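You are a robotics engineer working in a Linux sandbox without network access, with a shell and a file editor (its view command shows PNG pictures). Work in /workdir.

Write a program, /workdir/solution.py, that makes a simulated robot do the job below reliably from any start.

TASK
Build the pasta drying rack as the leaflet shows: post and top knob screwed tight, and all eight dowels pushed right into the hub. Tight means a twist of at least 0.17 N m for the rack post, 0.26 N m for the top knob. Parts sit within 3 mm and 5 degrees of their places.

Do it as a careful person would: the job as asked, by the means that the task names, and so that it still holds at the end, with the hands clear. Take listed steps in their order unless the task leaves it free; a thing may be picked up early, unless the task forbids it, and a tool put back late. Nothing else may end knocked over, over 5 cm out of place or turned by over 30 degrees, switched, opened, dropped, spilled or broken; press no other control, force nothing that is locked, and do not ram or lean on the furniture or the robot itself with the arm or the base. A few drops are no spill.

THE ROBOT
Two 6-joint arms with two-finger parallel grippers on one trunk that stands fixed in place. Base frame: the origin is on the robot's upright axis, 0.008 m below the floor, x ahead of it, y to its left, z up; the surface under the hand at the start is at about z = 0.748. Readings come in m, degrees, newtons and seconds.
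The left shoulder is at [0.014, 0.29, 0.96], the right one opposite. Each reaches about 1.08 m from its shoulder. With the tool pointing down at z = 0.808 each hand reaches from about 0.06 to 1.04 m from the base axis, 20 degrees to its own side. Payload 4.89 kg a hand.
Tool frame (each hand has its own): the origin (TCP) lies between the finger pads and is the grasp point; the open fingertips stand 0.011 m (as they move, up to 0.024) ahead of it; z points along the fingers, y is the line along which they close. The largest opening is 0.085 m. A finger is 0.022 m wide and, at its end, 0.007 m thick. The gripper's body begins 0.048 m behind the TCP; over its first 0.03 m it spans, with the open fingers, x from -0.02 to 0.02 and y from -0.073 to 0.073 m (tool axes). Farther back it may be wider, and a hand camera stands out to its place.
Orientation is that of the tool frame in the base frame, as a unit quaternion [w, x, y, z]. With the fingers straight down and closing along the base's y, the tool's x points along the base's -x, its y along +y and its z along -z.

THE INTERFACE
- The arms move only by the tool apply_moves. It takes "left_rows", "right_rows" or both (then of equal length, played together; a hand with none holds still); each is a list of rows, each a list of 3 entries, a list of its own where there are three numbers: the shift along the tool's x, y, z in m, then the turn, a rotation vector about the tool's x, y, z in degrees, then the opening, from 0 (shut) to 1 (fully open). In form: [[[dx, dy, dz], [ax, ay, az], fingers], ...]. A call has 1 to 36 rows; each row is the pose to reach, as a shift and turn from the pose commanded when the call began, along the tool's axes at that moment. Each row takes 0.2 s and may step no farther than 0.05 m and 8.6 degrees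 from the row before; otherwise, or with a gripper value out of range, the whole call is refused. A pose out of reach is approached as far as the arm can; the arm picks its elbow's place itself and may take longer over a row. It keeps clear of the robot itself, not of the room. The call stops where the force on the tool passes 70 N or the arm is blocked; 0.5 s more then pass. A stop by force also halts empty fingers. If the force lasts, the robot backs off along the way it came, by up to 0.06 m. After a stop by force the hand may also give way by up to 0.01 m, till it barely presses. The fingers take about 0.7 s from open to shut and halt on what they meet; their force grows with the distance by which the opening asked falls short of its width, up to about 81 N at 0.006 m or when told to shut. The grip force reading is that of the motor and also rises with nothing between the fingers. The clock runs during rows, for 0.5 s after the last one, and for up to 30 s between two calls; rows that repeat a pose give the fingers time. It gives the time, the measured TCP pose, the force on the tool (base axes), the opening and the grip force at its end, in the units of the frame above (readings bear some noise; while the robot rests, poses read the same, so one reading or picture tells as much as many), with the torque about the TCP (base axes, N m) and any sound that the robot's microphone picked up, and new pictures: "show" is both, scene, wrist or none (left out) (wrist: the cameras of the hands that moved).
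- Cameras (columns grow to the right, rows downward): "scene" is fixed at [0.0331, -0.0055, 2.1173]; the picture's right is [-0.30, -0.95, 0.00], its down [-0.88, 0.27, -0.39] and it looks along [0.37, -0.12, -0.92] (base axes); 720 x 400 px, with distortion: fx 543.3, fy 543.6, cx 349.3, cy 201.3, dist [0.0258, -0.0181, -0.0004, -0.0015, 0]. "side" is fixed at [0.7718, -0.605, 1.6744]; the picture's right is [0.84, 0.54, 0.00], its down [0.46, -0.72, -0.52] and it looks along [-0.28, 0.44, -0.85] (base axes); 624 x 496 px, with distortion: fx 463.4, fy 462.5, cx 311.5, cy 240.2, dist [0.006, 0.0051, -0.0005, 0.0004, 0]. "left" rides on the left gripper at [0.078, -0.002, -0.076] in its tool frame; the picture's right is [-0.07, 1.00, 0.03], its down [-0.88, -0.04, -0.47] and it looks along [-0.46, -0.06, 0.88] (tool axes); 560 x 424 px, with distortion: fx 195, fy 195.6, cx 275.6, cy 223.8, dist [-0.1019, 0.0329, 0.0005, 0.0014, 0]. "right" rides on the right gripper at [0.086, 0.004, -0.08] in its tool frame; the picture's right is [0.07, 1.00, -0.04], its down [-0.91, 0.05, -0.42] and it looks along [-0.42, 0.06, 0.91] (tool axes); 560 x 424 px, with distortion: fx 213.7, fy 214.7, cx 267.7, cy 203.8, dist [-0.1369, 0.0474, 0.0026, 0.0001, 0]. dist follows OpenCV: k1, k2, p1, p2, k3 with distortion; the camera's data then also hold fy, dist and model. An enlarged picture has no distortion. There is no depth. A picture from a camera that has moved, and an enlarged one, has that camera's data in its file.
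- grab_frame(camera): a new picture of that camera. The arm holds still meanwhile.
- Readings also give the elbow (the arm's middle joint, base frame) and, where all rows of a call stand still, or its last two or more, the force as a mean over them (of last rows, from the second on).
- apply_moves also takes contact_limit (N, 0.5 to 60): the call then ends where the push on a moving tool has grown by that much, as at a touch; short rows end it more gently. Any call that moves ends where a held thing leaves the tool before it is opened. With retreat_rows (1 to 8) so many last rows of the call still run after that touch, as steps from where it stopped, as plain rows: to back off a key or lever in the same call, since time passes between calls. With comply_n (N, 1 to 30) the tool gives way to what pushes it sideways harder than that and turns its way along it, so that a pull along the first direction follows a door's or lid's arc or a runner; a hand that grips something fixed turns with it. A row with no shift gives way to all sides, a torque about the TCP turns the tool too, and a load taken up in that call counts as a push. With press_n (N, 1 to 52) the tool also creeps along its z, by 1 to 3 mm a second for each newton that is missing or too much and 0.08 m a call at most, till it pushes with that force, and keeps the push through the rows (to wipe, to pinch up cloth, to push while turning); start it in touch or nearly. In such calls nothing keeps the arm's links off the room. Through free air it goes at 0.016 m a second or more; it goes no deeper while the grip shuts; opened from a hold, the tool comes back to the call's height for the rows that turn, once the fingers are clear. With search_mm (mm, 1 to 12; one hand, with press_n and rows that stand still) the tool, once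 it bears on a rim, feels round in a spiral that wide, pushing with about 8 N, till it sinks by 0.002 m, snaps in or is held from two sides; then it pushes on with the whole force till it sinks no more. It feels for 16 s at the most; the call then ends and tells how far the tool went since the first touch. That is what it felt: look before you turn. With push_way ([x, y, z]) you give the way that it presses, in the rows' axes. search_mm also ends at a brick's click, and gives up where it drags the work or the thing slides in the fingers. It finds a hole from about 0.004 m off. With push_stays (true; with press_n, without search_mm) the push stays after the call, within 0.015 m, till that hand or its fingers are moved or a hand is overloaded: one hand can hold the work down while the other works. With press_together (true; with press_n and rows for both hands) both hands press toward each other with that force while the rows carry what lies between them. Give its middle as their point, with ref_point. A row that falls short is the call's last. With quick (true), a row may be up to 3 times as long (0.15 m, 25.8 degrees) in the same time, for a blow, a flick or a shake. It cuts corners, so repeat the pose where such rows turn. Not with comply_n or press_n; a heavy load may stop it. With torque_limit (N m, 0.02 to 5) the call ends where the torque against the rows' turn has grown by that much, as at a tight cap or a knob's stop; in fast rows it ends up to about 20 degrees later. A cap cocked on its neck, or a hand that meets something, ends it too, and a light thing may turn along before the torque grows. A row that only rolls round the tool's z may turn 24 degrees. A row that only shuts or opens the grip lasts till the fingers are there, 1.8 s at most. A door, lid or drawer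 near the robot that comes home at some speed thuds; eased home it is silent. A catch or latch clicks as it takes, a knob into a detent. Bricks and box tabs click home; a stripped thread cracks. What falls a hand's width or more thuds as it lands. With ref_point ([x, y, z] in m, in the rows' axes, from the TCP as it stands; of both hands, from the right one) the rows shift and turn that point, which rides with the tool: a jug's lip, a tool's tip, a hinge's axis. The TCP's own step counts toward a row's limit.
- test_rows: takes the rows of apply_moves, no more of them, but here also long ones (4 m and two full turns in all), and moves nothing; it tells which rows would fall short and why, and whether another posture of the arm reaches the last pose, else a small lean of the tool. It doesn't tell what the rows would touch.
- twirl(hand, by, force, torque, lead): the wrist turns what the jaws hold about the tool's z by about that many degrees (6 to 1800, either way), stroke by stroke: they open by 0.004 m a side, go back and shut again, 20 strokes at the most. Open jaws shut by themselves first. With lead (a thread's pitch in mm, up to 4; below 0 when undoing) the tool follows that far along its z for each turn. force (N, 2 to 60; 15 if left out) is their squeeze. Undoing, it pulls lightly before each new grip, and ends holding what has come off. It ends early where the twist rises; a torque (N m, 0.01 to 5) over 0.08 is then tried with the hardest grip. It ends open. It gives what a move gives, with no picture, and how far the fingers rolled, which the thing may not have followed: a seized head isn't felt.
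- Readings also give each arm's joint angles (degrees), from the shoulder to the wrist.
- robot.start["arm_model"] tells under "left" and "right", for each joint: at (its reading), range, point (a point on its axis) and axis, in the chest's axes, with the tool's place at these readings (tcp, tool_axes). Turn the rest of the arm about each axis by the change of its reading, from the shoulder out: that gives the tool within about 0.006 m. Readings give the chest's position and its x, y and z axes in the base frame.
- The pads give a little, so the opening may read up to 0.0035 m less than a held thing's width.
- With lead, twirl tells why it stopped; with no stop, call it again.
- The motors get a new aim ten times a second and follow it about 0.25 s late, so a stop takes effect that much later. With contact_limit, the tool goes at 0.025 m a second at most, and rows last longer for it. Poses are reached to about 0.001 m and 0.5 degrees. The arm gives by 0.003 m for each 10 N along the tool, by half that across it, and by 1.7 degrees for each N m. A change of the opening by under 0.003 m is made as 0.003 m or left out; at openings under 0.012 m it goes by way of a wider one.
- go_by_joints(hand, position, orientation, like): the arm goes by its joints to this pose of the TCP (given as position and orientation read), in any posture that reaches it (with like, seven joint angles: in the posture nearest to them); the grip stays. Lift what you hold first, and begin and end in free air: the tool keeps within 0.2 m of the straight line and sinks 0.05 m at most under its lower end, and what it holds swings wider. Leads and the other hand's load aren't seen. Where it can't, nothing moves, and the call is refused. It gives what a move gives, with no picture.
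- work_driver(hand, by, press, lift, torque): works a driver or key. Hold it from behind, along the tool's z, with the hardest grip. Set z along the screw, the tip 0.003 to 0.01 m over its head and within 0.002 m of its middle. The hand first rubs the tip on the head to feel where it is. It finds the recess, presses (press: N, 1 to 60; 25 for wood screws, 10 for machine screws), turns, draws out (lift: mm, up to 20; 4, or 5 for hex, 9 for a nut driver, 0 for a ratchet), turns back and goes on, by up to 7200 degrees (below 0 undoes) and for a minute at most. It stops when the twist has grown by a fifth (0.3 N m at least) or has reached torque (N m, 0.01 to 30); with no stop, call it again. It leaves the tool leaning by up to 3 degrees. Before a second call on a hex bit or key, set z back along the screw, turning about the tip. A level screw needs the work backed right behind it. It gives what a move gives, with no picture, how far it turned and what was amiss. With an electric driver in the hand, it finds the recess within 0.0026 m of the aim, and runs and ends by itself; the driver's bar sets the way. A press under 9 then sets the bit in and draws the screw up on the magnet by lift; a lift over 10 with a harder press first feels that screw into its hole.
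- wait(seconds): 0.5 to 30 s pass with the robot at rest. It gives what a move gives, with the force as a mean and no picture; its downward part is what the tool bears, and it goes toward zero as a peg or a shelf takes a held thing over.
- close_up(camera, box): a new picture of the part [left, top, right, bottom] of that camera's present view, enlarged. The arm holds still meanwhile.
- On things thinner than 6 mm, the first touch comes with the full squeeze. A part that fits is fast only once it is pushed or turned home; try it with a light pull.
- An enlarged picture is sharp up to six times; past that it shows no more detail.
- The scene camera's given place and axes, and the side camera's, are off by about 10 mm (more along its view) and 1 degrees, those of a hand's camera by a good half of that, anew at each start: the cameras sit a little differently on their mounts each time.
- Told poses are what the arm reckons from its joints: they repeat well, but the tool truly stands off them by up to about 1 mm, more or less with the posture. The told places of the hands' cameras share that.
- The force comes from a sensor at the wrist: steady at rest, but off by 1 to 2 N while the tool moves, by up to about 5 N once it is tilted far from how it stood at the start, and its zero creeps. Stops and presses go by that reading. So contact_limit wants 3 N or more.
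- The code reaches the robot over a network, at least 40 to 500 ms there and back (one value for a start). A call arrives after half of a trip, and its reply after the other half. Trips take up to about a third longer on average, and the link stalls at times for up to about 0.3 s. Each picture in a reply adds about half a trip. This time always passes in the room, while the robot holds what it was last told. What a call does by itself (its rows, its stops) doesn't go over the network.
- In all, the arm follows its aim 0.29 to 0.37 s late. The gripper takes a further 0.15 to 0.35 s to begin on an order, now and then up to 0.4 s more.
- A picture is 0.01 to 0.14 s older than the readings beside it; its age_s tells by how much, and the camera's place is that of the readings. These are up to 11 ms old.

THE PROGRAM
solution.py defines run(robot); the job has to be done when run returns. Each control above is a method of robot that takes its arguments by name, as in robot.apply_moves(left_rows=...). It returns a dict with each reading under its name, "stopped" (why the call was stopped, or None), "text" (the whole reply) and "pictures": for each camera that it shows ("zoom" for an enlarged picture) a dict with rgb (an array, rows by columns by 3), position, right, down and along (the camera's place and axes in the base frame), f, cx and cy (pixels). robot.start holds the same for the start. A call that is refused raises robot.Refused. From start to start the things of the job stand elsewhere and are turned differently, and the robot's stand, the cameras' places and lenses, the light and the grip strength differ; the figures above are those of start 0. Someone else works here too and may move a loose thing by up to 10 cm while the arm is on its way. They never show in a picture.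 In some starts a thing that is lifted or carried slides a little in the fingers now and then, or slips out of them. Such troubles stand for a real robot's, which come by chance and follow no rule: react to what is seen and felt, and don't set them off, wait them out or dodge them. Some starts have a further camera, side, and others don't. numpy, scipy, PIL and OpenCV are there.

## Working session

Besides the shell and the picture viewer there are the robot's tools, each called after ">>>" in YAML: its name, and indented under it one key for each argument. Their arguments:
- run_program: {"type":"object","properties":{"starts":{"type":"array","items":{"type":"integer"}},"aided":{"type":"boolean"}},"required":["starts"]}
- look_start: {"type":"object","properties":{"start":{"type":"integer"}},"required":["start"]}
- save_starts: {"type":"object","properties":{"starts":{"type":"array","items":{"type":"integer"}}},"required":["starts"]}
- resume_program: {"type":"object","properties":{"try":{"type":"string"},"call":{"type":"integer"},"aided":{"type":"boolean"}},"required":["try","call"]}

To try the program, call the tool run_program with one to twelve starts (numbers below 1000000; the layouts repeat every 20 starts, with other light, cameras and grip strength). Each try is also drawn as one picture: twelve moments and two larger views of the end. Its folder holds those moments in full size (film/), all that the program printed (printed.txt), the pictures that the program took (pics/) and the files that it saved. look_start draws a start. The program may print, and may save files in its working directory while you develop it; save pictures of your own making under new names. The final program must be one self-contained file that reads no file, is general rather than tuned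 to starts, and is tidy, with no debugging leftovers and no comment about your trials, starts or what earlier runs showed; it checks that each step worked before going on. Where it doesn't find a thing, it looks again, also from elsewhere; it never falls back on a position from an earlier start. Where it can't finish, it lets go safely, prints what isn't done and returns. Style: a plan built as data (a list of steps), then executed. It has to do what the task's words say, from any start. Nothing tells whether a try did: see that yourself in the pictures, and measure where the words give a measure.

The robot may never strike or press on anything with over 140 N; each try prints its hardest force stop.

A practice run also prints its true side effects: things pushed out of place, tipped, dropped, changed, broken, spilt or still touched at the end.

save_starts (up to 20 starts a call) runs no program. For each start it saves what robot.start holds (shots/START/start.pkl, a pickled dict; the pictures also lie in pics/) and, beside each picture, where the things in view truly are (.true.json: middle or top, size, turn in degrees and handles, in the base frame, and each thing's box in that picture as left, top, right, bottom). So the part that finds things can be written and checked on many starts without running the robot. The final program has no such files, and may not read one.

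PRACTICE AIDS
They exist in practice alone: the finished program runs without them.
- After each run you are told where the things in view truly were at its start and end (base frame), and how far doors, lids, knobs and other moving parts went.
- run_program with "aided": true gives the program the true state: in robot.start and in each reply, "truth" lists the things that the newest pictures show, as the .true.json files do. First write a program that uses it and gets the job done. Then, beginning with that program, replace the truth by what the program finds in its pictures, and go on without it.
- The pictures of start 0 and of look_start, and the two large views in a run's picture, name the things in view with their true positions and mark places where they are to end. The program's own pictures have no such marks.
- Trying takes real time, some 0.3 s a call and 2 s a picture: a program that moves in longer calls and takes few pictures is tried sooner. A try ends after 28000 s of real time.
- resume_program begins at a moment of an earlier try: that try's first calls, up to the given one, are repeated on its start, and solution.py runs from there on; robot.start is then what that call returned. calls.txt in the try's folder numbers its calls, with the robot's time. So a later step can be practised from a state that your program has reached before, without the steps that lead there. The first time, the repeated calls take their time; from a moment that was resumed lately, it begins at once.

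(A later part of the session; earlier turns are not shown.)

```bash
cd /workdir && cat src/90_plan.py && cat dev/refoot.py
```

```text
# ---------------------------------------------------------------- the steps of the leaflet

@dataclass(frozen=True)
class Thread:
    """A screwed joint."""

    kind: Kind
    free_turn: float    # degrees that it surely turns freely
    snug: float         # N m at which it is taken to have run down
    needed: float       # N m that count as tight
    aimed: float        # N m that are tried for
    windup: float       # degrees for each N m


POST_THREAD = Thread(POST_KIND, free_turn=1150, snug=0.11, needed=0.17, aimed=0.42, windup=8)
KNOB_THREAD = Thread(KNOB_KIND, free_turn=1700, snug=0.135, needed=0.26, aimed=0.65, windup=25)


class Builder(Doweller):
    """Each step checks its own result and raises Setback if it has to be tried again."""

    def survey(self):
        views = self.overview()
        self.find_foot(views)
        self.map_room(views)
        for hand in self.hands:
            if not hand.camera.calibrated:
                views += self.calibrate(hand)
        self.map_room(views)

    def move_knob_aside(self):
        if not self.spots[KNOB_KIND]:
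            raise Setback("no loose knob is in view")
        point = level(self.spots[KNOB_KIND][0][0]) + UP * self.table
        if min(self.bother(hand, point[None])[0] for hand in self.hands) > 0.9:
            self.set_out(self.locate(KNOB_KIND, self.hands))

    def set_post(self):
        hand = self.bring(POST_KIND)
        self.lower_on(hand, FOOT_KIND, FOOT_STUD, 0.0055)
        hand.load = None
        self.note_fitted(POST_KIND)
        hand.grip(hand.width + 0.03)
        hand.play(line(hand.aim, hand.aim @ pose(-UP * 0.08), 0.02))

    def screw_post(self):
        def holding(post, yaw, tilt):
            return pinch(self.along(post, POST_SHOULDER - 0.003), 0.011, yaw, tilt, POST_KIND.waist * self.scale)

        self.screw_tight(POST_THREAD, holding)

    def set_hub(self):
        hand = self.bring(HUB_KIND)
        self.lower_on(hand, POST_KIND, POST_LENGTH, POST_LENGTH - POST_SHOULDER)
        self.hub_yaw = bearing((hand.now @ hand.load.in_hand)[:3, 0])
        self.note_fitted(HUB_KIND)
        self.let_go(hand, HUB_KIND.headroom)

    def fit_dowel(self):
        if self.started is None:
            self.insert_dowel()
        if self.started is not None:
            self.press_dowel()

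    def set_knob(self):
        """Sets the knob on the post's stud, turns it, and pulls lightly to feel that the thread has caught."""
        hand = self.bring(KNOB_KIND)
        self.lower_on(hand, HUB_KIND, POST_LENGTH - POST_SHOULDER, 0.0015)
        about = place(hand.now @ hand.load.in_hand)
        stance = Stance(hand, 0, shifted(hand.aim, -UP * 0.001), about, *self.pilot.sweep(hand, [hand.aim], about))
        stance.swing_to(max(stance.low, -170), 8, THREAD_PITCH * self.scale)
        hand.glide(shifted(hand.aim, UP * 0.001))
        if not hand.holds_fast(UP, 0.003):
            raise Setback("the knob has not caught the thread")
        self.turned_by[KNOB_KIND] = -stance.angle
        self.note_fitted(KNOB_KIND)
        self.let_go(hand, KNOB_KIND.headroom)

    def screw_knob(self):
        self.screw_tight(KNOB_THREAD, functools.partial(self.hold_on, KNOB_KIND))

    def clear_hands(self):
        self.rest(*self.hands)

    def free_hands(self):
        """Lets go of the rack, and puts a part that is still carried back on the table."""
        self.team = None
        for hand in sorted(self.hands, key=lambda hand: not hand.load):
            if hand.load and not hand.load.engaged and not hand.feel(self.raised(hand, 0.06), 0.004, 8):
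                self.put_down(hand, hand.load.source)
            elif norm(place(hand.now) - place(hand.rest)) > 0.02:
                self.let_go(hand, POST_KIND.headroom)
            self.rest(hand)

    def recover(self):
        self.free_hands()
        if all(hand.camera.calibrated for hand in self.hands):
            views = self.overview()
            self.track_foot(views)
            self.outline_rack()
            self.find_parts(views)


# ---------------------------------------------------------------- the plan

PLAN = [
    ("find the parts", Builder.survey),
    ("put the top knob where the dowels will not overhang it", Builder.move_knob_aside),
    ("stand the post on the foot's stud", Builder.set_post),
    ("screw the post tight", Builder.screw_post),
    ("slide the hub onto the post", Builder.set_hub),
    *[(f"push dowel {number} into the hub", Builder.fit_dowel) for number in range(1, 9)],
    ("let go of the hub", Builder.release_hub),
    ("start the top knob on its thread", Builder.set_knob),
    ("screw the top knob tight", Builder.screw_knob),
    ("take the hands away", Builder.clear_hands),
]
ATTEMPTS = 7


def succeeds(name, *actions):
    """Runs the actions. Trouble of any kind is reported instead of raised, so that the hands can still be freed."""
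    try:
        for action in actions:
            action()
    except Exception as trouble:
        print(f"Trying to {name}: {trouble}")
        return False
    return True


def run(robot):
    builder = Builder(robot)
    for number, (name, step) in enumerate(PLAN):
        action = functools.partial(step, builder)
        tries = [[action]] + [[builder.recover, action]] * (ATTEMPTS - 1)
        if not any(succeeds(name, *actions) for actions in tries):
            any(succeeds("let go", builder.free_hands) for _ in range(3))
            print("Not done: " + "; ".join(name for name, _ in PLAN[number:]))
            return
    print("The rack is built.")
from st import *
import json,os,re
from multiprocessing import Pool
def views_of(d,names,b):
    H={h.side:h for h in b.hands}; V=[]
    for n in names:
        f=d+'/pics/'+n; j=json.load(open(f+'.json')); j['rgb']=cv2.imread(f+'.png')[...,::-1].copy(); V.append(View(j,H[n.split('_')[1]].camera,0.085))
    return V
def test(b,V):
    base=b.base.copy(); out=[]
    top=TopView(V,base+UP*FOOT_TOP,0.24,0.004,b.rack_hiders()); f=top.find(FOOT_KIND.pattern,b.scale,.1)[:2]
    for off in ([0,0,0],[.025,0,0],[-.05,.05,0],[0,-.1,0]):
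        b.base=base+off; b.outline_rack(); b.track_foot(V); out.append(round(norm(b.base-base)*1000))
    b.base=base; b.outline_rack(); return [(round(s,2),round(norm(level(p-base))*1000)) for s,p,_ in f],out
def sets(d):
    N=sorted((os.path.basename(f)[:-4] for f in glob.glob(d+'/pics/*.png')),key=lambda n:int(n.split('_')[0])); k=0; S=[]
    while k<len(N)-3:
        q=N[k:k+4]; s=[n.split('_')[1] for n in q]; num=[int(n.split('_')[0]) for n in q]
        if num[0]>47 and sorted(s[:2])==['left','right'] and s[2:]==['left','right'] and num[3]-num[0]<9: S.append(q); k+=3
        k+=1
    return S
b=state('056_start242',14)
for q in sets('/workdir/runs/055_start242'): print('242',q[0],*test(b,views_of('/workdir/runs/055_start242',q,b)))
for d in sorted(glob.glob('/workdir/runs/05[123]_*')+glob.glob('/workdir/runs/049_start153')):
    run=os.path.basename(d); st=sorted((int(os.path.basename(f)[3:-4]),int(os.path.basename(f)[:2])) for f in glob.glob(d+'/state/*')); again=[(n,s) for (n,s),(_,t) in zip(st[1:],st) if s==t]; S=sets(d)
    if len(S)!=len(again): continue
    for q,(n,s) in zip(S,again):
        b=state(run,s,[os.path.basename(f) for f in sorted(glob.glob(d+f'/state/{s:02d}_*'))].index(f'{s:02d}_{n}.pkl')); print(run,s,*test(b,views_of(d,q,b)))
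```

```bash
cd /workdir && sed -n 1,520p solution.py
```

```text
"""Builds the pasta drying rack: post, hub, eight dowels and top knob, in the leaflet's order.

Lengths are in metres and angles in degrees. A pose is a 4x4 matrix in the base frame. A part's own z runs
along its axis, from its lower (or leading) end. Part sizes are nominal and are scaled by what the cameras measure.
"""
import functools
import itertools
from dataclasses import dataclass, field
from typing import NamedTuple

import cv2
import numpy as np
from scipy import ndimage
from scipy.sparse.csgraph import dijkstra
from scipy.spatial.distance import cdist
from scipy.spatial.transform import Rotation

TABLE_GUESS = 0.745     # height of the table until it is measured
FULL_OPENING = 0.085
MAX_ROWS = 36
ARM_GIVE = 0.0004       # metres for each newton
WRIST_GIVE = 1.7        # degrees for each N m
MOST_PUSH = 62          # newtons on a dowel
LOOSE = 7               # newtons of sliding friction below which a dowel is tried with a pull
DOWEL_DROOP = 0.6       # degrees by which a dowel sinks in its hole's play
FOOT_GRIP = 0.27        # N m from which on the foot may turn on the table
TOO_AWKWARD = 12        # strain beyond which a posture is not used


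class Setback(Exception):
    """A step did not work out, but may be tried again."""


# ---------------------------------------------------------------- geometry

UP = np.array([0.0, 0.0, 1.0])


def norm(v):
    return np.linalg.norm(v, axis=-1)


def unit(v):
    return v / np.maximum(norm(v), 1e-12)[..., None]


def level(v):
    return v * [1.0, 1.0, 0.0]


def heading(yaw):
    return np.array([np.cos(np.radians(yaw)), np.sin(np.radians(yaw)), 0.0])


def bearing(v):
    return np.degrees(np.arctan2(v[1], v[0]))


def wrap(angle, period=360):
    return (angle + period / 2) % period - period / 2


def rotation(vector):
    return Rotation.from_rotvec(vector, degrees=True).as_matrix()


def rotation_vector(matrix):
    return Rotation.from_matrix(matrix[..., :3, :3]).as_rotvec(degrees=True)


def swing(a, b):
    """Rotation vector of the shortest turn that takes direction a to direction b."""
    axis = np.cross(a, b)
    return unit(axis) * np.degrees(np.arctan2(norm(axis), a @ b))


def pose(position, axes=np.eye(3)):
    result = np.eye(4)
    result[:3, :3], result[:3, 3] = axes, position
    return result


def axes_along(z, x):
    """Axes with the given z, and with x as near to the given one as can be."""
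    z = unit(z)
    x = unit(x - z * (x @ z))
    return np.column_stack([x, np.cross(z, x), z])


def leaning(yaw, tilt=0.0):
    """Tool axes with the fingers down and leaning toward yaw by tilt; the camera is behind them."""
    return rotation(UP * yaw) @ rotation([0, 180 - tilt, 0])


def place(frame):
    return frame[..., :3, 3]


def axis_of(frame):
    return frame[..., :3, 2]


def inverse(frame):
    return np.linalg.inv(frame)


def apply(frame, points):
    return np.asarray(points, float) @ frame[:3, :3].T + frame[:3, 3]


def shifted(frame, by):
    return pose(by) @ frame


def turned(frame, vector, about):
    return pose(about, rotation(vector)) @ pose(-about) @ frame


def nudge(change):
    """Pose for a shift (first three numbers) and a rotation vector (next three)."""
    return pose(change[:3], rotation(change[3:6]))


def line(start, end, step=0.04, fewest=1):
    """Evenly spaced poses from start (left out) to end."""
    shift, turn = place(end) - place(start), rotation_vector(inverse(start) @ end)
    count = int(np.ceil(max(norm(shift) / step, norm(turn) / 8, fewest)))
    return [pose(place(start) + shift * t, start[:3, :3] @ rotation(turn * t))
            for t in np.arange(1, count + 1) / count]


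def cheapest(options):
    """The option whose first entry, its cost, is lowest."""
    return min(options, key=lambda option: option[0])


def balls_along(start, end, radius, count):
    """Rows of x, y, z, radius that stand for a rod."""
    return np.column_stack([np.linspace(start, end, count), np.full(count, radius)])


def overhung(points, balls, margin=0.0):
    """Whether points lie straight under or over one of the balls."""
    return np.any([norm(level(points - ball[:3])) < ball[3] + margin for ball in balls], axis=0)


# ---------------------------------------------------------------- arm model

class Arm:
    """Closed-form kinematics of one arm, elbow up, and a ball model of its bulk."""

    JOINTS = [0, 1, 3, 4, 5, 6]
    LINK_RADII = [0.065] * 5 + [0.06] + [0.05] * 5 + [0.055, 0.06, 0.055, 0.055, 0.055, 0.045]

    def __init__(self, model, chest):
        points, axes = (np.array(model[key], float)[self.JOINTS] for key in ("point", "axis"))
        self.mirror = np.array([1.0, np.sign(axes[0, 2]), 1.0])
        self.base = chest + points[0]
        self.upper = norm(np.cross(points[2] - points[1], axes[1]))
        self.fore = norm(np.cross(points[3] - points[2], axes[1]))
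        self.offset = abs((points[4] - points[0]) @ axes[1])
        self.wrist = abs((points[5] - points[4]) @ axes[4])
        self.tool = abs((model["tcp"] - points[4]) @ axes[5])
        self.limits = np.array(model["range"], float)[self.JOINTS] + [4, -4]
        self.limits[2, 0] = 16
        self.limits[4] = 22, 158

    def solve(self, tool):
        """Joint angles for a tool pose, or None if it is out of reach."""
        x, z = tool[:3, 0] * self.mirror, axis_of(tool) * self.mirror
        wrist = (place(tool) - self.base) * self.mirror - self.tool * z
        if norm(wrist[:2]) < 1.5 * self.offset:
            return None
        pan = np.arctan2(wrist[1], wrist[0]) - np.arcsin(self.offset / norm(wrist[:2]))
        out, across = np.array([np.cos(pan), np.sin(pan), 0]), np.array([-np.sin(pan), np.cos(pan), 0])
        dip = np.arctan2(-z @ out, -z[2])
        link = out * np.cos(dip) - UP * np.sin(dip)
        reach, height = (wrist - self.wrist * link) @ out, (wrist - self.wrist * link)[2]
        bend = (reach ** 2 + height ** 2 - self.upper ** 2 - self.fore ** 2) / (2 * self.upper * self.fore)
        if abs(bend) > 1:
            return None
        elbow = np.arccos(bend)
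        lift = np.arctan2(reach, height) - np.arctan2(self.fore * np.sin(elbow), self.upper + self.fore * bend)
        roll = np.arctan2(np.cross(x, link) @ z, -link @ x)
        angles = np.degrees([pan, lift, elbow, lift + elbow - dip, np.arccos(np.clip(z @ across, -1, 1)), roll])
        middle = self.limits.mean(axis=1)
        angles = middle + wrap(angles - middle)
        return angles if self.slack(angles) >= 0 else None

    def slack(self, angles):
        """Degrees left to the nearest joint limit."""
        return min((angles - self.limits[:, 0]).min(), (self.limits[:, 1] - angles).min())

    def forward(self, angles):
        """Tool poses and the centres of the links' balls, for rows of joint angles."""
        pan, lift, elbow, pitch, yaw, roll = np.radians(np.atleast_2d(angles)).T[:, :, None]
        out = np.cos(pan) * [1, 0, 0] + np.sin(pan) * [0, 1, 0]
        across = np.cross(UP, out)
        dip = lift + elbow - pitch
        link = out * np.cos(dip) - UP * np.sin(dip)
        z = across * np.cos(yaw) - (out * np.sin(dip) + UP * np.cos(dip)) * np.sin(yaw)
        x = np.cross(link, z) * np.sin(roll) - link * np.cos(roll)
        bend = self.upper * (out * np.sin(lift) + UP * np.cos(lift))
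        fore = self.fore * (out * np.sin(lift + elbow) + UP * np.cos(lift + elbow))
        knuckle = bend + fore + self.offset * across
        wrist = knuckle + self.wrist * link
        centres = [self.offset * across + bend * t for t in np.linspace(0, 1, 5)]
        centres += [bend + fore * t for t in np.linspace(0, 1, 7)]
        centres += [knuckle + link * t for t in (-0.015, 0.05)] + [wrist + z * t for t in (-0.015, 0.03, 0.08)]
        x, z, tip = x * self.mirror, z * self.mirror, (wrist + self.tool * z) * self.mirror + self.base
        tools = np.tile(np.eye(4), (len(tip), 1, 1))
        tools[:, :3] = np.stack([x, np.cross(z, x), z, tip], axis=-1)
        return tools, np.stack(centres, axis=1) * self.mirror + self.base

    def balls(self, angles, riders):
        """Centres and radii of the links' balls and of balls that ride with the tool."""
        tools, links = self.forward(angles)
        riding = np.einsum("nij,kj->nki", tools[:, :3, :3], riders[:, :3]) + place(tools)[:, None]
        return np.concatenate([links, riding], axis=1), np.concatenate([self.LINK_RADII, riders[:, 3]])


GRIPPER_BALLS = np.array([[0, 0, -0.125, 0.043], [0, 0, -0.085, 0.04], [0, 0.045, -0.055, 0.028],
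                          [0, -0.045, -0.055, 0.028], [0.088, 0, -0.09, 0.03], [-0.045, 0, -0.085, 0.024]])


def finger_balls(opening):
    return np.array([[0, side * (opening / 2 + out), z, radius] for side in (1, -1)
                     for out, z, radius in ((0.012, -0.02, 0.02), (0.003, 0.01, 0.013))])


# ---------------------------------------------------------------- pictures

class Camera:
    """A hand camera: its lens, its told seat on the tool, and the correction found for that seat."""

    def __init__(self, picture, tool):
        self.wide = picture
        self.seat = inverse(tool) @ told_pose(picture)
        self.correction, self.calibrated = np.eye(4), False


def told_pose(picture):
    return pose(picture["position"], axes_along(np.array(picture["along"]), np.array(picture["right"])))


class View:
    """One picture of a hand camera, with the geometry to go between pixels and places."""

    def __init__(self, picture, camera, opening, told=None):
        self.rgb, self.camera, self.opening = picture["rgb"], camera, opening
        self.told = told_pose(picture) if told is None else told
        self.tool = self.told @ inverse(camera.seat)
        self.focal = np.array([picture["f"], picture.get("fy", picture["f"])])
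        self.middle = np.array([picture["cx"], picture["cy"]])
        self.size = np.array(self.rgb.shape[1::-1])
        self.distortion = picture.get("dist", np.zeros(5))

    @property
    def eye(self):
        return self.told @ self.camera.correction

    def project(self, points):
        local = apply(inverse(self.eye), points)
        flat = np.clip(local[..., :2] / np.maximum(local[..., 2:], 1e-4), -9, 9)
        x, y = flat[..., 0], flat[..., 1]
        k1, k2, p1, p2, k3 = self.distortion
        r2 = np.minimum(x * x + y * y, 4.0)
        gain = 1 + r2 * (k1 + r2 * (k2 + r2 * k3))
        bent = np.stack([x * gain + 2 * p1 * x * y + p2 * (r2 + 2 * x * x),
                         y * gain + 2 * p2 * x * y + p1 * (r2 + 2 * y * y)], axis=-1)
        return bent * self.focal + self.middle

    def covers(self, pixels, border=2):
        return ((pixels > border) & (pixels < self.size - 1 - border)).all(axis=-1)


def sample(image, pixels):
    """The image's values at a two-dimensional array of pixel places."""
    return cv2.remap(image, pixels.astype(np.float32), None, cv2.INTER_LINEAR, borderMode=cv2.BORDER_REPLICATE)


# ---------------------------------------------------------------- fitting shapes to the edges in pictures

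class Solid:
    """A convex body with a regular outline, from its profile of (radius, height) pairs, lowest first.

    creases numbers the profile's corners that show as lines; those below traced_from are not looked for.
    """

    def __init__(self, profile, sides=32, creases=(), traced_from=0, spacing=0.002):
        profile = np.array(profile, float)
        half = np.pi / sides
        widen = 1 / np.cos(half) if sides <= 8 else 1 + half ** 2 / 3
        corners = np.array([heading(np.degrees(half) * (2 * k - 1)) for k in range(sides + 1)])
        rings = profile[:, :1, None] * widen * corners + profile[:, 1:, None] * UP
        slopes = unit(np.cross(np.diff(corners, axis=0), np.diff(rings[:, 1:], axis=0)))
        normals = np.concatenate([np.tile(-UP, (1, sides, 1)), slopes, np.tile(UP, (1, sides, 1))])
        self.normals = normals.reshape(-1, 3)
        self.offsets = (normals * np.concatenate([rings[:1, 1:], rings[:, 1:]])).sum(axis=-1).ravel()
        self.corners = rings.reshape(-1, 3)
        marks = []
        for i, k in itertools.product(range(traced_from, len(rings)), range(sides)):
            edges = [(rings[i, k + 1], normals[i, k], i in creases, 1)]
            if i + 1 < len(rings):
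                edges.append((rings[i + 1, k], normals[i + 1, k - 1], False, 0))
            for end, beside, crease, fewest in edges:
                count = max(fewest, round(norm(end - rings[i, k]) / spacing))
                marks += [[*(rings[i, k] + (end - rings[i, k]) * (n + 0.5) / count), *unit(end - rings[i, k]),
                           *normals[i + 1, k], *beside, crease] for n in range(count)]
        self.marks = np.reshape(marks, (-1, 13))

    def outline(self, eye):
        """Points on the edges that show from eye, and the edges' directions there."""
        points, along = self.marks[:, :3], self.marks[:, 3:6]
        sight = unit(eye - points)
        one, two = ((self.marks[:, k:k + 3] * sight).sum(axis=1) for k in (6, 9))
        shows = (one * two < 0) | ((self.marks[:, 12] > 0) & (np.minimum(one, two) > 0.08))
        shows &= np.abs((along * sight).sum(axis=1)) < 0.96
        return points[shows], along[shows]

    def hides(self, eye, points):
        rate = (points - eye) @ self.normals.T
        reached = (self.offsets - self.normals @ eye) / np.where(rate == 0, 1e-12, rate)
        enters = np.where(rate < 0, reached, -np.inf).max(axis=1, initial=0)
        return enters < np.where(rate >= 0, reached, np.inf).min(axis=1, initial=0.998)


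@dataclass
class Sight:
    """A shape to be matched in a view. placed gives its pose for a parameter vector; hiders stand in the way."""

    view: View
    shape: list
    placed: callable
    hiders: list = field(default_factory=list)

    def scan(self, values, reach):
        """Lays out the visible edges and measures the picture's contrast across them, reach to either side."""
        frame, eye = self.placed(values), place(self.view.eye)
        bodies = [(solid, inverse(frame)) for solid in self.shape]
        bodies += [(solid, inverse(at)) for shape, at in self.hiders for solid in shape]
        found = []
        for number, solid in enumerate(self.shape):
            points, along = solid.outline(apply(inverse(frame), eye))
            world = apply(frame, points)
            shows = self.view.covers(self.view.project(world), 4)
            for other, back in bodies[:number] + bodies[number + 1:]:
                shows &= ~other.hides(apply(back, eye), apply(back, world))
            found.append(np.hstack([points, along])[shows])
        self.points, along = np.hsplit(np.vstack(found), 2)
        if len(self.points) < 8:
            raise Setback("a part is out of the camera's view")
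        self.pixels = self.pixels_at(values)
        tangent = unit(self.view.project(apply(frame, self.points + 1e-4 * along)) - self.pixels)
        self.normals = tangent[:, ::-1] * [1, -1]
        self.density = self.view.focal[0] / np.median(apply(inverse(self.view.eye) @ frame, self.points)[:, 2])
        span = int(reach * self.density) + 4
        self.steps = np.arange(-span, span + 0.1, 0.5)
        across = self.pixels[:, None] + self.steps[:, None] * self.normals[:, None]
        image = self.view.rgb.astype(np.float32)
        colours = np.mean([sample(image, across + k * tangent[:, None]) for k in (-2, -1, 0, 1, 2)], axis=0)
        change = ndimage.gaussian_filter1d(colours, 1.8, axis=1, order=1, mode="nearest") @ EDGE_CHANNELS.T
        light = ndimage.gaussian_filter1d(colours.mean(axis=2), 16, axis=1, mode="nearest")
        self.contrast = norm(change) / (light + 25)

    def pixels_at(self, values):
        return self.view.project(apply(self.placed(values), self.points))

    def best_shift(self):
        """The shift of the whole outline that lies on most contrast, as an offset for each of its points."""
        ticks = np.linspace(self.steps[0], self.steps[-1], min(len(self.steps) // 2, 61))
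        shifts = np.array([shift for shift in itertools.product(ticks, ticks) if np.hypot(*shift) < ticks[-1]])
        votes = ndimage.gaussian_filter1d(self.contrast / (self.contrast + 0.06), 1 + 0.0008 * self.density, axis=1)
        columns = np.rint((shifts @ self.normals.T - self.steps[0]) * 2).astype(int)
        score = votes[np.arange(len(votes)), columns].mean(axis=1) * (1 - 0.1 * (norm(shifts) / ticks[-1]) ** 2)
        return self.normals @ shifts[score.argmax()]

    def match(self, expected, leeway):
        """Picks, for each point, the clearest edge near the expected offset."""
        middle, before, after = self.contrast[:, 1:-1], self.contrast[:, :-2], self.contrast[:, 2:]
        leeway = 1 + leeway * self.density
        near = np.exp(-0.5 * ((self.steps[1:-1] - np.reshape(expected, (-1, 1))) / leeway) ** 2)
        merit = middle / (middle + 0.1) * near * ((middle >= before) & (middle > after))
        pick = np.arange(len(merit)), merit.argmax(axis=1)
        bend = np.maximum(2 * middle[pick] - before[pick] - after[pick], 1e-9)
        self.offsets = self.steps[1:-1][pick[1]] + 0.25 * np.clip((after[pick] - before[pick]) / bend, -1, 1)
        self.trust = np.clip(middle[pick] / 0.025 - 0.4, 0, 1) * (merit[pick] > 0)
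        self.tolerance = 0.6 * leeway

    def misfit(self, values):
        return ((self.pixels_at(values) - self.pixels) * self.normals).sum(axis=1) - self.offsets

    def support(self, values):
        return float(np.mean(self.trust * (np.abs(self.misfit(values)) < 1 + 0.0003 * self.density)))


EDGE_CHANNELS = np.array([[2.0, -2.0, 0.0], [0.6, 0.6, -1.2], [0.25, 0.25, 0.25]])


def fit(sights, spread, reach, most_leeway=0.0025):
    """Finds the parameters, each expected within its spread of zero, that lay all shapes on their edges.

    Returns them with the share of the outline that lies on an edge, in the worst of the sights.
    """
    spread = np.array(spread, float)
    values = np.zeros(len(spread))
    for number, leeway in enumerate(np.minimum((0.0025, 0.002, 0.0012, 0.0007, 0.0004, 0.0003), most_leeway)):
        for sight in sights:
            sight.scan(values, 2.5 * leeway if number else reach)
            sight.match(0 if number else sight.best_shift(), leeway)
        for round_ in range(4):
            stiffness, pull = np.eye(len(spread)), -values / spread
            for sight in sights:
                misfit = sight.misfit(values)
                slope = np.array([sight.misfit(values + step) - misfit for step in np.diag(spread * 1e-3)]) * 1e3
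                doubt = 1 + (misfit / sight.tolerance) ** 2 if number or round_ else 1
                weight = sight.trust / doubt ** 2 * 60 / len(misfit)
                stiffness += (slope * weight) @ slope.T
                pull -= slope @ (weight * misfit)
            values = values + spread * np.linalg.solve(stiffness, pull)
    return values, min(sight.support(values) for sight in sights)


# ---------------------------------------------------------------- the parts' shapes

FOOT_TOP, FOOT_STUD = 0.022, 0.032
FERRULE, POST_SHOULDER, POST_LENGTH = 0.014, 0.22, 0.269
HUB_FACE, HUB_HEIGHT, HOLE_HEIGHT, HOLE_DEPTH = 0.036, 0.04, 0.012, 0.02
DOWEL_LENGTH = 0.16
KNOB_HEIGHT = 0.034
THREAD_PITCH = 0.00125

FOOT = [Solid([(0.0848, 0.002), (0.0848, 0.019), (0.0844, 0.0205), (0.0833, 0.0216), (0.082, FOOT_TOP)],
              sides=96, traced_from=1, spacing=0.006)]
POST = [Solid([(0.015, 0), (0.015, FERRULE), (0.015, 0.219), (0.014, POST_SHOULDER)], creases=(1,), spacing=0.004),
        Solid([(0.0071, POST_SHOULDER), (0.0071, 0.258), (0.005, 0.26)], sides=20),
        Solid([(0.0038, 0.26), (0.0038, 0.268), (0.003, POST_LENGTH)], sides=12)]
HUB = [Solid([(HUB_FACE, 0), (HUB_FACE, 0.024)], sides=8, creases=(0, 1)),
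       Solid([(0.018, 0.024), (0.018, 0.038), (0.016, HUB_HEIGHT)], creases=(1,)),
       Solid([(0.0075, -0.0002), (0.0075, 0)], sides=80)]
DOWEL = [Solid([(0.0048, 0), (0.006, 0.0012), (0.006, 0.1588), (0.0048, DOWEL_LENGTH)], sides=40, spacing=0.004)]
KNOB = [Solid([(0.0046, -0.0002), (0.0046, 0)], sides=32),
        Solid([(0.015, 0), (0.015, 0.012)], sides=48, creases=(0,)),
        Solid([(0.0145, 0.012), (0.018, 0.0164), (0.018, 0.027), (0.0174, 0.0292), (0.0156, 0.0312), (0.0127, 0.0329),
               (0.009, 0.0343), (0.004, 0.0352)], sides=48)]
BLOCK = [Solid([(1, 0), (1, 1)], sides=4, traced_from=2)]


def block(start, end, half_x, half_y):
    """The matrix that stretches BLOCK from start to end."""
    return pose(start, np.column_stack([[half_x, 0, 0], [0, half_y, 0], np.subtract(end, start)]))


def fingertip_reach(opening):
    return 0.024 - 0.057 + np.sqrt(0.057 ** 2 - (opening / 2 - 0.006) ** 2)


def gripper_hiders(tool, opening):
    """Blocks that cover a gripper, a little generously."""
    tip, half = fingertip_reach(opening), opening / 2
    blocks = [block([0, 0, -0.14], [0, 0, -0.062], 0.035, 0.04), block([0, 0, -0.07], [0, 0, -0.048], 0.02, 0.03)]
    for side in (1, -1):
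        flip = np.array([1, side, 1])
        blocks += [block(flip * [0, half + 0.0045, tip - 0.045], flip * [0, half + 0.0035, tip + 0.002], 0.013, 0.0055),
                   block(flip * [0, half + 0.019, tip - 0.05], flip * [0, half + 0.007, tip - 0.004], 0.011, 0.008),
                   block(flip * [0, 0.036, -0.075], flip * [0, half + 0.017, tip - 0.041], 0.022, 0.022)]
    return [(BLOCK, tool @ matrix) for matrix in blocks]


# ---------------------------------------------------------------- finding things on the table by their colours

GREEN = 0   # the first of the colour classes: table, marble, light wood, red wood


def ramp(values, low, high):
    return np.clip((values - low) / (high - low), 0, 1)


def level_grid(middle, half, cell):
    """Points on a level plane; the first index runs along x, the second along y."""
    x, y = (np.arange(-size, size, cell) for size in np.broadcast_to(half, 2))
    return np.stack(np.meshgrid(x, y, [0.0], indexing="ij"), axis=-1)[:, :, 0] + middle


def unhidden(view, hiders):
    """1 where the picture shows neither the own gripper nor one of the hiders."""
    mask = np.ones(view.rgb.shape[:2], np.float32)
    for shape, at in gripper_hiders(view.tool, view.opening) + list(hiders):
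        for solid in shape:
            corners = apply(at, solid.corners)
            corners = corners[apply(inverse(view.eye), corners)[:, 2] > 0.005]
            if len(corners) > 2:
                cv2.fillConvexPoly(mask, cv2.convexHull(view.project(corners).astype(np.int32)), 0)
    return cv2.erode(mask, np.ones((5, 5)))


def colour_classes(view, usable):
    """Each pixel's likeness to table, marble, light wood and red wood, judged against the table's colour."""
    red, green, blue = np.log(cv2.GaussianBlur(view.rgb.astype(np.float32), (0, 0), 0.8) + 8).transpose(2, 0, 1)
    tones = np.dstack([red - green, green - blue, green])
    pixels = view.project(level_grid([0.65, -0.05, TABLE_GUESS], (0.35, 0.6), 0.005))
    lying = sample(tones, pixels)[view.covers(pixels) & (sample(usable, pixels) > 0.5)]
    if len(lying) < 50:
        return np.zeros((*usable.shape, 4), np.float32)
    greenness = 0.4 * lying[:, 1] - lying[:, 0]
    table = np.median(lying[greenness > np.percentile(greenness, 88) - 0.07], axis=0)
    redder, yellower, lighter = (tones - table).transpose(2, 0, 1)
    warm = ramp(redder + 0.5 * yellower, 0.17, 0.3)
    foreign = ramp(redder - 0.4 * np.minimum(yellower, 0.05), 0.055, 0.105)
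    blond = ramp(lighter - 2 * (redder - 0.33), -0.75, 0.1)
    return np.dstack([(1 - foreign) * ramp(lighter, -1.2, -0.9) * ramp(lighter, 0.65, 0.45),
                      np.maximum(foreign * ramp(lighter, -0.15, 0.1), ramp(lighter, 0.3, 0.5)) * (1 - warm),
                      warm * blond, warm * (1 - blond)]).astype(np.float32)


def glassy(view, green):
    """Where thin lines on the table's colour betray a clear thing."""
    light = np.log(view.rgb.mean(axis=2, dtype=np.float32) + 8)
    lines = np.abs(cv2.GaussianBlur(light, (0, 0), 0.8) - ndimage.median_filter(light, 9)) > 0.033
    lines &= ndimage.binary_erosion(ndimage.binary_closing(green > 0.5, iterations=3), iterations=4)
```

```bash
cd /workdir && sed -n 520,1000p solution.py
```

```text
    lines &= ndimage.binary_erosion(ndimage.binary_closing(green > 0.5, iterations=3), iterations=4)
    strokes = ndimage.label(lines, np.ones((3, 3)))[0]
    lines &= np.bincount(strokes.ravel())[strokes] >= 12
    return ndimage.binary_closing(ndimage.binary_dilation(lines, iterations=3), iterations=8)


def smooth_between(view, start, end):
    """Whether a line runs over an even surface, such as a rod's, rather than over a cradle's notches."""
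    light = np.log(cv2.GaussianBlur(view.rgb.astype(np.float32), (0, 0), 1.5) + 8).mean(axis=2)
    pixels = view.project(np.linspace(start, end, 76)[None])
    jumps = np.abs(np.diff(sample(light, pixels)[view.covers(pixels)])) > 0.06
    return jumps.sum() < 0.25 * len(jumps)


@dataclass(frozen=True)
class Pattern:
    """How a thing looks from above: a disc or bar of some colours, with other colours around it."""

    colours: tuple
    around: tuple
    radius: float
    length: float = 0.0


class TopView:
    """The colour classes of some pictures, laid flat on one level plane."""

    def __init__(self, views, middle, half, cell, hiders=(), mind_glass=False):
        self.points, self.cell = level_grid(middle, half, cell), cell
        total, weight, self.greens = 0, 0, []
        for view in views:
            usable, pixels = unhidden(view, hiders), view.project(self.points)
            steepness = unit(place(view.eye) - self.points)[..., 2]
            share = view.covers(pixels) * sample(usable, pixels) * ramp(steepness, 0.35, 1) ** 2
            classes = colour_classes(view, usable)
            self.greens.append((view, cv2.erode(classes[..., GREEN] * usable, np.ones((3, 3)))))
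            if mind_glass:
                classes[glassy(view, classes[..., GREEN]), GREEN] = 0
            total = total + sample(classes, pixels) * share[..., None]
            weight = weight + share
        self.classes = (total / (weight + 1e-4)[..., None]).astype(np.float32)

    def share(self, colours, points):
        """How much of the given colours lies at the given places."""
        cells = (points - self.points[0, 0])[None, :, 1::-1] / self.cell
        return float((sample(self.classes, cells) @ np.array(colours)).mean())

    def seen_through(self, points):
        """For a two-dimensional array of places in the air: whether some picture shows bare table behind them."""
        return np.any([view.covers(view.project(points)) & (sample(green, view.project(points)) > 0.7)
                       for view, green in self.greens], axis=0)

    def find(self, pattern, scale, least):
        """Places that look like the pattern, best first, as (score, point, yaw of a bar)."""
        radius, length = pattern.radius * scale, pattern.length * scale
        inner, outer = (self.classes @ np.float32(colours) for colours in (pattern.colours, pattern.around))
        size = np.ceil((length / 2 + radius + 0.015) / self.cell)
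        offsets = level_grid([self.cell / 2, self.cell / 2, 0], (size + 0.5) * self.cell - 1e-9, self.cell)
        yaws = np.arange(0, 180, 3) if length else [0]

        def outside(points, yaw):
            if not length:
                return norm(points) - radius
            return np.maximum(np.abs(points @ heading(yaw)) - length / 2, np.abs(points @ heading(yaw + 90)) - radius)

        def mean_under(image, kernel):
            return cv2.filter2D(image, -1, np.float32(kernel / kernel.sum()), borderType=cv2.BORDER_CONSTANT)

        scores = []
        for yaw in yaws:
            gap = outside(offsets, yaw)
            border = ramp(gap, 0.001, 0.004) * ramp(gap, 0.014, 0.008)
            scores.append(mean_under(inner, ramp(gap, 0.0005, -0.002)) + mean_under(outer, border) - 1)
        best, best_yaw = np.max(scores, axis=0), np.argmax(scores, axis=0)
        found = []
        while best.max() > least:
            cell = np.unravel_index(best.argmax(), best.shape)
            found.append((float(best[cell]), self.points[cell], yaws[best_yaw[cell]]))
            best[outside(self.points - self.points[cell], yaws[best_yaw[cell]]) < 0.008] = 0
        return found


# ---------------------------------------------------------------- what stands in the way

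class Room:
    """Distances to the wall and to whatever else stands on the table."""

    CELL, LOW, TALL = 0.01, 0.16, 0.29

    def __init__(self, views, table):
        self.top = TopView(views, [0.7, 0, table], (0.7, 1.1), self.CELL, mind_glass=True)
        self.ground, self.bare = self.top.points, self.top.classes[..., GREEN] > 0.5
        patches = ndimage.label(ndimage.binary_opening(self.bare, iterations=2))[0]
        if not patches.any():
            raise Setback("the table is not in view")
        cells = np.argwhere(patches == 1 + np.bincount(patches.ravel())[1:].argmax())
        corners = cv2.boxPoints(cv2.minAreaRect(np.float32(cells))) * self.CELL + self.ground[0, 0, :2]
        self.edges = (corners + np.roll(corners, 1, axis=0)) / 2
        self.outward = unit(self.edges - corners.mean(axis=0))
        self.things = []
        self.heights = self.free_places = self.field = None

    def map_obstacles(self, parts):
        """Takes all that hides the table for an obstacle, except where one of these balls covers it."""
        taken = ~self.bare & ~overhung(self.ground, parts, 0.03) & (self.beyond_edges(self.ground).max(axis=-1) < -0.01)
        taken = ndimage.binary_closing(ndimage.binary_opening(taken, np.ones((2, 2))), iterations=2)
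        labels, count = ndimage.label(taken)
        self.things = [(labels == n, self.height_over(self.ground[labels == n])) for n in range(1, count + 1)]
        self.measure()

    def height_over(self, ground):
        """A thing counts as low if it is clear glass, or if the table has been seen through the air above it."""
        body, air = (~self.top.seen_through(np.array([ground + UP * height for height in heights]))
                     for heights in ((0.04, 0.06), (self.LOW + 0.015, self.LOW + 0.03)))
        return self.LOW if body.mean() < 0.1 or air.sum() < 3 else self.TALL

    def forget(self, part):
        """Drops an obstacle that has turned out to be the part which these balls cover."""
        covered = overhung(self.ground, part, 0.03)
        kept = [(cells, height) for cells, height in self.things if covered[cells].mean() < 0.7]
        if len(kept) < len(self.things):
            self.things = kept
            self.measure()

    def measure(self):
        beyond = self.beyond_edges(self.ground)
        self.heights = np.full(self.bare.shape, -1.0)
        for cells, height in self.things:
            covered = ndimage.binary_dilation(cells, iterations=3) if cells.sum() < 300 else cells
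            self.heights[covered] = np.maximum(self.heights[covered], height)
        sides = np.abs(self.outward[:, 0]) < 0.7
        self.heights[(beyond[..., sides].max(axis=-1, initial=0) > 0.12) & (self.ground[..., 0] > 0.5)] = self.TALL
        self.heights[beyond[..., self.outward[:, 0].argmax()] > 0.02] = 1.0
        clear = ndimage.distance_transform_edt(self.bare & (self.heights < 0)) * self.CELL
        self.free_places = self.ground[::3, ::3][((clear > 0.05) & (beyond.max(axis=-1) < -0.07))[::3, ::3]]
        solid = np.arange(0, 0.8, self.CELL) <= self.heights[..., None]
        self.field = np.float32(ndimage.distance_transform_edt(~solid) * self.CELL)

    def beyond_edges(self, points):
        return ((points[..., None, :2] - self.edges) * self.outward).sum(axis=-1)

    def distance(self, points):
        cells = np.moveaxis((points - self.ground[0, 0]) / self.CELL, -1, 0)
        return ndimage.map_coordinates(self.field, cells, order=1, mode="nearest")

    def blocks(self, point):
        return self.field is not None and self.distance(point[None])[0] == 0


class Pilot:
    """Judges arm postures by their clearance, and finds clear ways between them."""

    MARGIN = 0.04

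    def __init__(self, rig):
        self.rig, self.room = rig, None
        self.floor = TABLE_GUESS + Room.TALL
        self.rack = np.empty((0, 4))

    def crowding(self, hand, postures, other_at=None, work=None):
        """For each posture: 0 if all is clear, about 1 for each ball that just touches something.

        If the hand is at work on a point, its fingers and what lies close to that point do not count.
        """
        riders, rack, floor = hand.riders, self.rack, self.floor
        if work is not None:
            riders, rack, floor = GRIPPER_BALLS, rack[norm(rack[:, :3] - work) > 0.06], floor - 0.025
        centres, radii = hand.arm.balls(postures, riders)
        other = self.rig.other(hand)
        places, sizes = other.arm.balls(other.angles if other_at is None else other_at, other.riders)
        balls = np.vstack([np.column_stack([places[0], sizes]), rack])
        gaps = [(2, (cdist(centres.reshape(-1, 3), balls[:, :3]) - balls[:, 3]).min(axis=1).reshape(len(centres), -1)),
                (1, np.where(centres[..., 0] > 0.2, centres[..., 2] - floor, 1))]
        if self.room:
            gaps.append((1, self.room.distance(centres)))
        return sum(weight * (np.clip(1 - (gap - radii) / self.MARGIN, 0, 2) ** 3).sum(axis=1) for weight, gap in gaps)

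    def strain(self, hand, tools, other_at=None):
        """How awkward a series of nearby tool poses is; the other arm is taken to be at rest unless given."""
        postures = [hand.arm.solve(tool) for tool in tools]
        if any(posture is None for posture in postures) or np.ptp(postures, axis=0).max() > 170:
            return np.inf
        other_at = self.rig.other(hand).rest_angles if other_at is None else other_at
        crowding = self.crowding(hand, postures, other_at, place(tools[0])).max()
        return crowding + 0.3 * ramp(min(map(hand.arm.slack, postures)), 15, 0) ** 2

    def sweep(self, hand, tools, about):
        """How far, each way, the hand can swing these poses round an upright axis."""
        bearable = min(self.strain(hand, tools), 3) + 0.3
        ends = []
        for way in (-10, 10):
            angle = 0
            while abs(angle) < 330 and self.strain(hand, [turned(tool, UP * turn, about) for tool in tools
                                                          for turn in (angle, angle + way)]) < bearable:
                angle += way
            ends.append(angle)
        return ends

    def leg_cost(self, hand, start, end):
        degrees = np.abs((end - start) * [1.5, 1.5, 1, 0.6, 0.6, 0.5]).max()
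        return 10 + degrees * (1 + 40 * self.crowding(hand, np.linspace(start, end, 2 + int(degrees / 2))).mean())

    def route(self, hand, end):
        """The postures to pass through, from the present one to end."""
        start = hand.angles
        if self.crowding(hand, np.linspace(start, end, 50)).max() < 0.02:
            return [start, end]
        nodes = [start, end]
        for tool, rise in itertools.product(hand.arm.forward(np.linspace(start, end, 3))[0], (0.06, 0.15, 0.27, 0.38)):
            inward = unit(level(hand.arm.base - place(tool)))
            options = [hand.arm.solve(shifted(tool, UP * rise + inward * back)) for back in (0, 0.1, 0.2, 0.3)]
            nodes += [posture for posture in options if posture is not None][:2]
        for tool in hand.arm.forward([start, end])[0] if len(self.rack) else []:
            away = level(place(tool) - self.rack[0, :3])
            options = [hand.arm.solve(shifted(tool, UP * rise + unit(away) * out))
                       for out, rise in ((0.1, 0), (0.2, 0), (0.2, 0.25)) if norm(away) < 0.25]
            nodes += [posture for posture in options if posture is not None]
        costs = np.zeros((len(nodes), len(nodes)))
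        for i, k in itertools.combinations(range(len(nodes)), 2):
            costs[i, k] = self.leg_cost(hand, nodes[i], nodes[k])
        before = dijkstra(costs, directed=False, indices=1, return_predecessors=True)[1]
        order = [0]
        while order[-1] != 1:
            order.append(before[order[-1]])
        return [nodes[i] for i in order]

    def travel(self, hand, goal):
        end = hand.arm.solve(goal)
        if end is None:
            raise Setback(f"a place is out of the {hand.side} hand's reach")
        if np.abs(end - hand.angles).max() > 1:
            hand.follow(hand.track_through(self.route(hand, end)) + [goal])
            hand.trim()


# ---------------------------------------------------------------- the robot's hands

class Rig:
    """The robot, its latest readings and its two hands."""

    def __init__(self, robot):
        self.robot, self.reading = robot, robot.start
        self.hands = [Hand(self, side) for side in ("left", "right")]

    def other(self, hand):
        return self.hands[hand is self.hands[0]]

    def play(self, tracks, **options):
        """Takes each hand through its list of poses. Returns why the move was cut short, or None."""
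        length = max(map(len, tracks.values()))
        tracks = {hand: track + track[-1:] * (length - len(track)) for hand, track in tracks.items()}
        for first in range(0, length, MAX_ROWS):
            pieces = {hand: track[first:first + MAX_ROWS] for hand, track in tracks.items()}
            rows = {hand.side + "_rows": hand.rows(piece) for hand, piece in pieces.items()}
            self.reading = self.robot.apply_moves(**rows, **options)
            stopped = self.reading["stopped"]
            for hand, piece in pieces.items():
                hand.aim = hand.now if stopped else piece[-1]
            for hand in self.hands:
                hand.check_load(hand in pieces and "left the tool" in self.reading["text"])
            if stopped:
                return stopped
        return None


class Hand:
    """One arm with its gripper and camera. aim is the pose last commanded, now the one measured."""

    def __init__(self, rig, side):
        self.rig, self.side = rig, side
        self.arm = Arm(rig.reading["arm_model"][side], np.array(rig.reading["chest position"]))
        self.aim, self.opening = self.now, FULL_OPENING
        self.camera = Camera(rig.reading["pictures"][side], self.now)
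        self.flank = np.sign(self.arm.base[1])
        self.rest = pose([0.48, 0.5 * self.flank, 1.2], leaning(0))
        self.rest_angles = self.arm.solve(self.rest)
        self.load = None

    def read(self, name):
        return np.array(self.rig.reading[f"{self.side}_{name}"], float)

    @property
    def now(self):
        return pose(self.read("position"), Rotation.from_quat(np.roll(self.read("orientation"), -1)).as_matrix())

    @property
    def angles(self):
        solved = self.arm.solve(self.now)
        return self.read("joint angles")[Arm.JOINTS] if solved is None else solved

    @property
    def width(self):
        return float(self.read("grip_width"))

    @property
    def riders(self):
        """Balls, in the tool's frame, for the gripper and what it carries."""
        carried = [self.load.balls] if self.load else []
        return np.vstack([GRIPPER_BALLS, finger_balls(max(self.width, self.opening)), *carried])

    def outward(self, point):
        """The yaw in which this arm reaches for a point."""
        return bearing(point - self.arm.base)

    def rows(self, track):
        rows, last = [], np.zeros(3)
        for step in inverse(self.aim) @ np.array(track):
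            turn = rotation_vector(step)
            last = min(turn, turn - 360 * unit(turn), key=lambda option: norm(option - last))
            rows.append([place(step).tolist(), last.tolist(), float(np.clip(self.opening / FULL_OPENING, 0, 1))])
        return rows

    def play(self, track, **options):
        return self.rig.play({self: track}, **options)

    def follow(self, track):
        if self.play(track):
            raise Setback(f"the {self.side} hand was stopped on its way")

    def glide(self, goal, step=0.03):
        self.follow(line(self.aim, goal, step) + [goal])

    def trim(self):
        """In free air, draws aim toward the measured pose; the arm's own scatter is only partly followed."""
        error = inverse(self.aim) @ self.now
        change = np.concatenate([place(error), rotation_vector(error)])
        self.aim = self.aim @ nudge(change * (0.35 if norm(change[:3]) < 0.0013 and norm(change[3:]) < 0.4 else 1))

    def move(self, goal, step=0.03):
        self.glide(goal, step)
        self.trim()

    def settle(self, goal, step=0.03):
        """Goes to a pose in free air and takes out what error is left."""
        for _ in range(3):
            self.glide(goal, step)
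            if norm(place(self.now) - place(goal)) < 0.0006:
                break
            self.trim()

    def feel(self, goal, step=0.0015, force=5):
        """Creeps toward a pose, and tells whether something was touched on the way."""
        return bool(self.play(line(self.aim, goal, step), contact_limit=force))

    def grip(self, opening):
        self.opening = opening
        self.play([self.aim])

    def wrench(self):
        """Force and torque on the tool at the end of the last move."""
        return np.array([self.read("ft_force"), self.read("ft_torque")])

    def weigh(self):
        """Force and torque on the tool at rest."""
        self.play([self.aim] * 3)
        return self.wrench()

    def holds_fast(self, way, distance):
        """Whether the gripped part resists a light pull."""
        start, zero = self.aim, self.weigh()[0]
        self.glide(shifted(start, way * distance), 0.001)
        pull = (zero - self.weigh()[0]) @ way
        self.glide(start, 0.001)
        return pull > 2

    def check_load(self, reported_gone):
        if self.load and (reported_gone or self.width < 0.6 * self.load.width):
            name, self.load = self.load.kind.name, None
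            raise Setback(f"the {name} slipped out of the {self.side} hand")

    def track_through(self, postures):
        """Tool poses, one a row, along straight lines in joint space."""
        fine = np.vstack([np.linspace(a, b, 2 + int(2 * np.abs(b - a).max())) for a, b in zip(postures, postures[1:])])
        tools = self.arm.forward(fine)[0]
        steps = inverse(tools[:-1]) @ tools[1:]
        pace = 0.6 if self.load else 1
        effort = np.cumsum(np.maximum(norm(place(steps)) / 0.04, norm(rotation_vector(steps)) / 7.2)) / pace
        marks = np.linspace(0, effort[-1], int(effort[-1]) + 2)[1:-1]
        return list(tools[np.searchsorted(effort, marks)]) + [tools[-1]]

    def picture(self):
        picture = self.rig.robot.grab_frame(camera=self.side)["pictures"][self.side]
        return View(picture, self.camera, self.width)

    def close_up(self, points, margin=12):
        """An enlarged picture that takes in the given points."""
        wide = View(self.camera.wide, self.camera, self.width, told=self.now @ self.camera.seat)
        pixels = np.clip(wide.project(points), 0, wide.size)
        low, high = pixels.min(axis=0) - margin, pixels.max(axis=0) + margin
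        half = wide.size / 2 * np.clip(((high - low) / wide.size).max(), 1 / 6, 1)
        centre = np.clip((low + high) / 2, half, wide.size - half)
        box = np.concatenate([centre - half, centre + half]).round().astype(int).tolist()
        picture = self.rig.robot.close_up(camera=self.side, box=box)["pictures"]["zoom"]
        return View(picture, self.camera, self.width)


# ---------------------------------------------------------------- looking at the work and fetching parts

@dataclass(frozen=True, eq=False)
class Kind:
    """A kind of part."""

    name: str
    shape: list
    pattern: Pattern
    length: float
    radius: float
    waist: float = 0.0      # its width where it is held
    held_at: float = 0.0    # how far along its axis that is
    tilts: tuple = ()       # leans of the fingers on it, best first
    girth: float = 0.0      # its width at the middle, if it can be upset
    lies: tuple = ()        # how it usually lies, as (height of its underside, lean of its axis)
    odd_lies: tuple = ()    # how else it may lie after a fall
    headroom: float = 0.055  # how far a hand has to rise from the fitted part to be clear of the rack

    @property
    def rod(self):
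        return self.pattern.length > 0


TOP_TILTS = (0, 10, 20, 28, 36)
LEAST_TILT, MOST_TILT = -50, 36     # how far the fingers can lean just above the table
VIEW_SLACK = [0.0003] * 3 + [0.5] * 3
FALLEN = ((0, 90), (0.002, 82), (0.012, 90), (0.03, 90), (0.002, 74))
FOOT_KIND = Kind("foot", FOOT, Pattern((0, 1, 0.3, 0), (1, 0, 0.7, 0.7), 0.085), FOOT_TOP, 0.085)
POST_KIND = Kind("post", POST, Pattern((0, 0.2, 1, 0.1), (1, 0.3, 0, 0.9), 0.015, POST_SHOULDER), POST_LENGTH, 0.015,
                 waist=0.03, held_at=0.09, tilts=(-35, -27, -43), lies=((0.018, 90),), odd_lies=FALLEN, headroom=0.09)
HUB_KIND = Kind("hub", HUB, Pattern((0, 0, 0.7, 1), (1, 0.7, 0.2, 0), 0.038), HUB_HEIGHT, 0.039,
                waist=0.036, held_at=0.0335, tilts=TOP_TILTS, girth=2 * HUB_FACE, lies=((0, 0), (0, 180)),
                odd_lies=((0.015, 0), (0.015, 180), (0, 147), (0, 90)))
DOWEL_KIND = Kind("dowel", DOWEL, Pattern((0, 0.3, 1, 0), (1, 0.6, 0, 1), 0.006, DOWEL_LENGTH), DOWEL_LENGTH, 0.006,
                  waist=0.012, held_at=0.1, tilts=(25, 15, 33, 5), lies=((0.018, 90),), odd_lies=FALLEN)
KNOB_KIND = Kind("knob", KNOB, Pattern((0, 0.2, 1, 0.5), (1, 0.6, 0, 0.4), 0.018), KNOB_HEIGHT, 0.018,
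                 waist=0.036, held_at=0.0235, tilts=TOP_TILTS, girth=0.036, lies=((0, 180), (0, 0)),
                 odd_lies=((0.015, 180), (0.015, 0), (0, 90)))
PARTS = {HUB_KIND: 1, POST_KIND: 1, DOWEL_KIND: 8, KNOB_KIND: 1}


@dataclass
class Find:
    """A loose part as it was seen: its pose, the close views of it, and the ground around it."""

    kind: Kind
    part: np.ndarray
    views: list = field(default_factory=list)
    top: TopView = None

    @property
    def upset(self):
        return not self.kind.rod and axis_of(self.part)[2] < 0.98

    @property
    def spread(self):
        """How far its pose may be off. A part that needed a second view may lie in any way."""
        if self.kind.rod:
            return [0.005, 0.005, 0.005, 4, 2 if len(self.views) < 2 else 6, 0.01]
        return [0.005, 0.005, 0.0007, 0.2, 0.2, 10] if len(self.views) < 2 else [0.008] * 3 + [10] * 3


class Grasp(NamedTuple):
    cost: float
    hand: Hand
    part: np.ndarray
    tool: np.ndarray
    width: float


@dataclass
class Load:
    """A part in a hand: its pose in the tool's frame, where it was taken from, and whether it is in the rack yet."""

    kind: Kind
    in_hand: np.ndarray
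    source: np.ndarray
    width: float
    scale: float
    engaged: bool = False

    @property
    def balls(self):
        return part_balls(self.kind, self.in_hand, self.scale)
```

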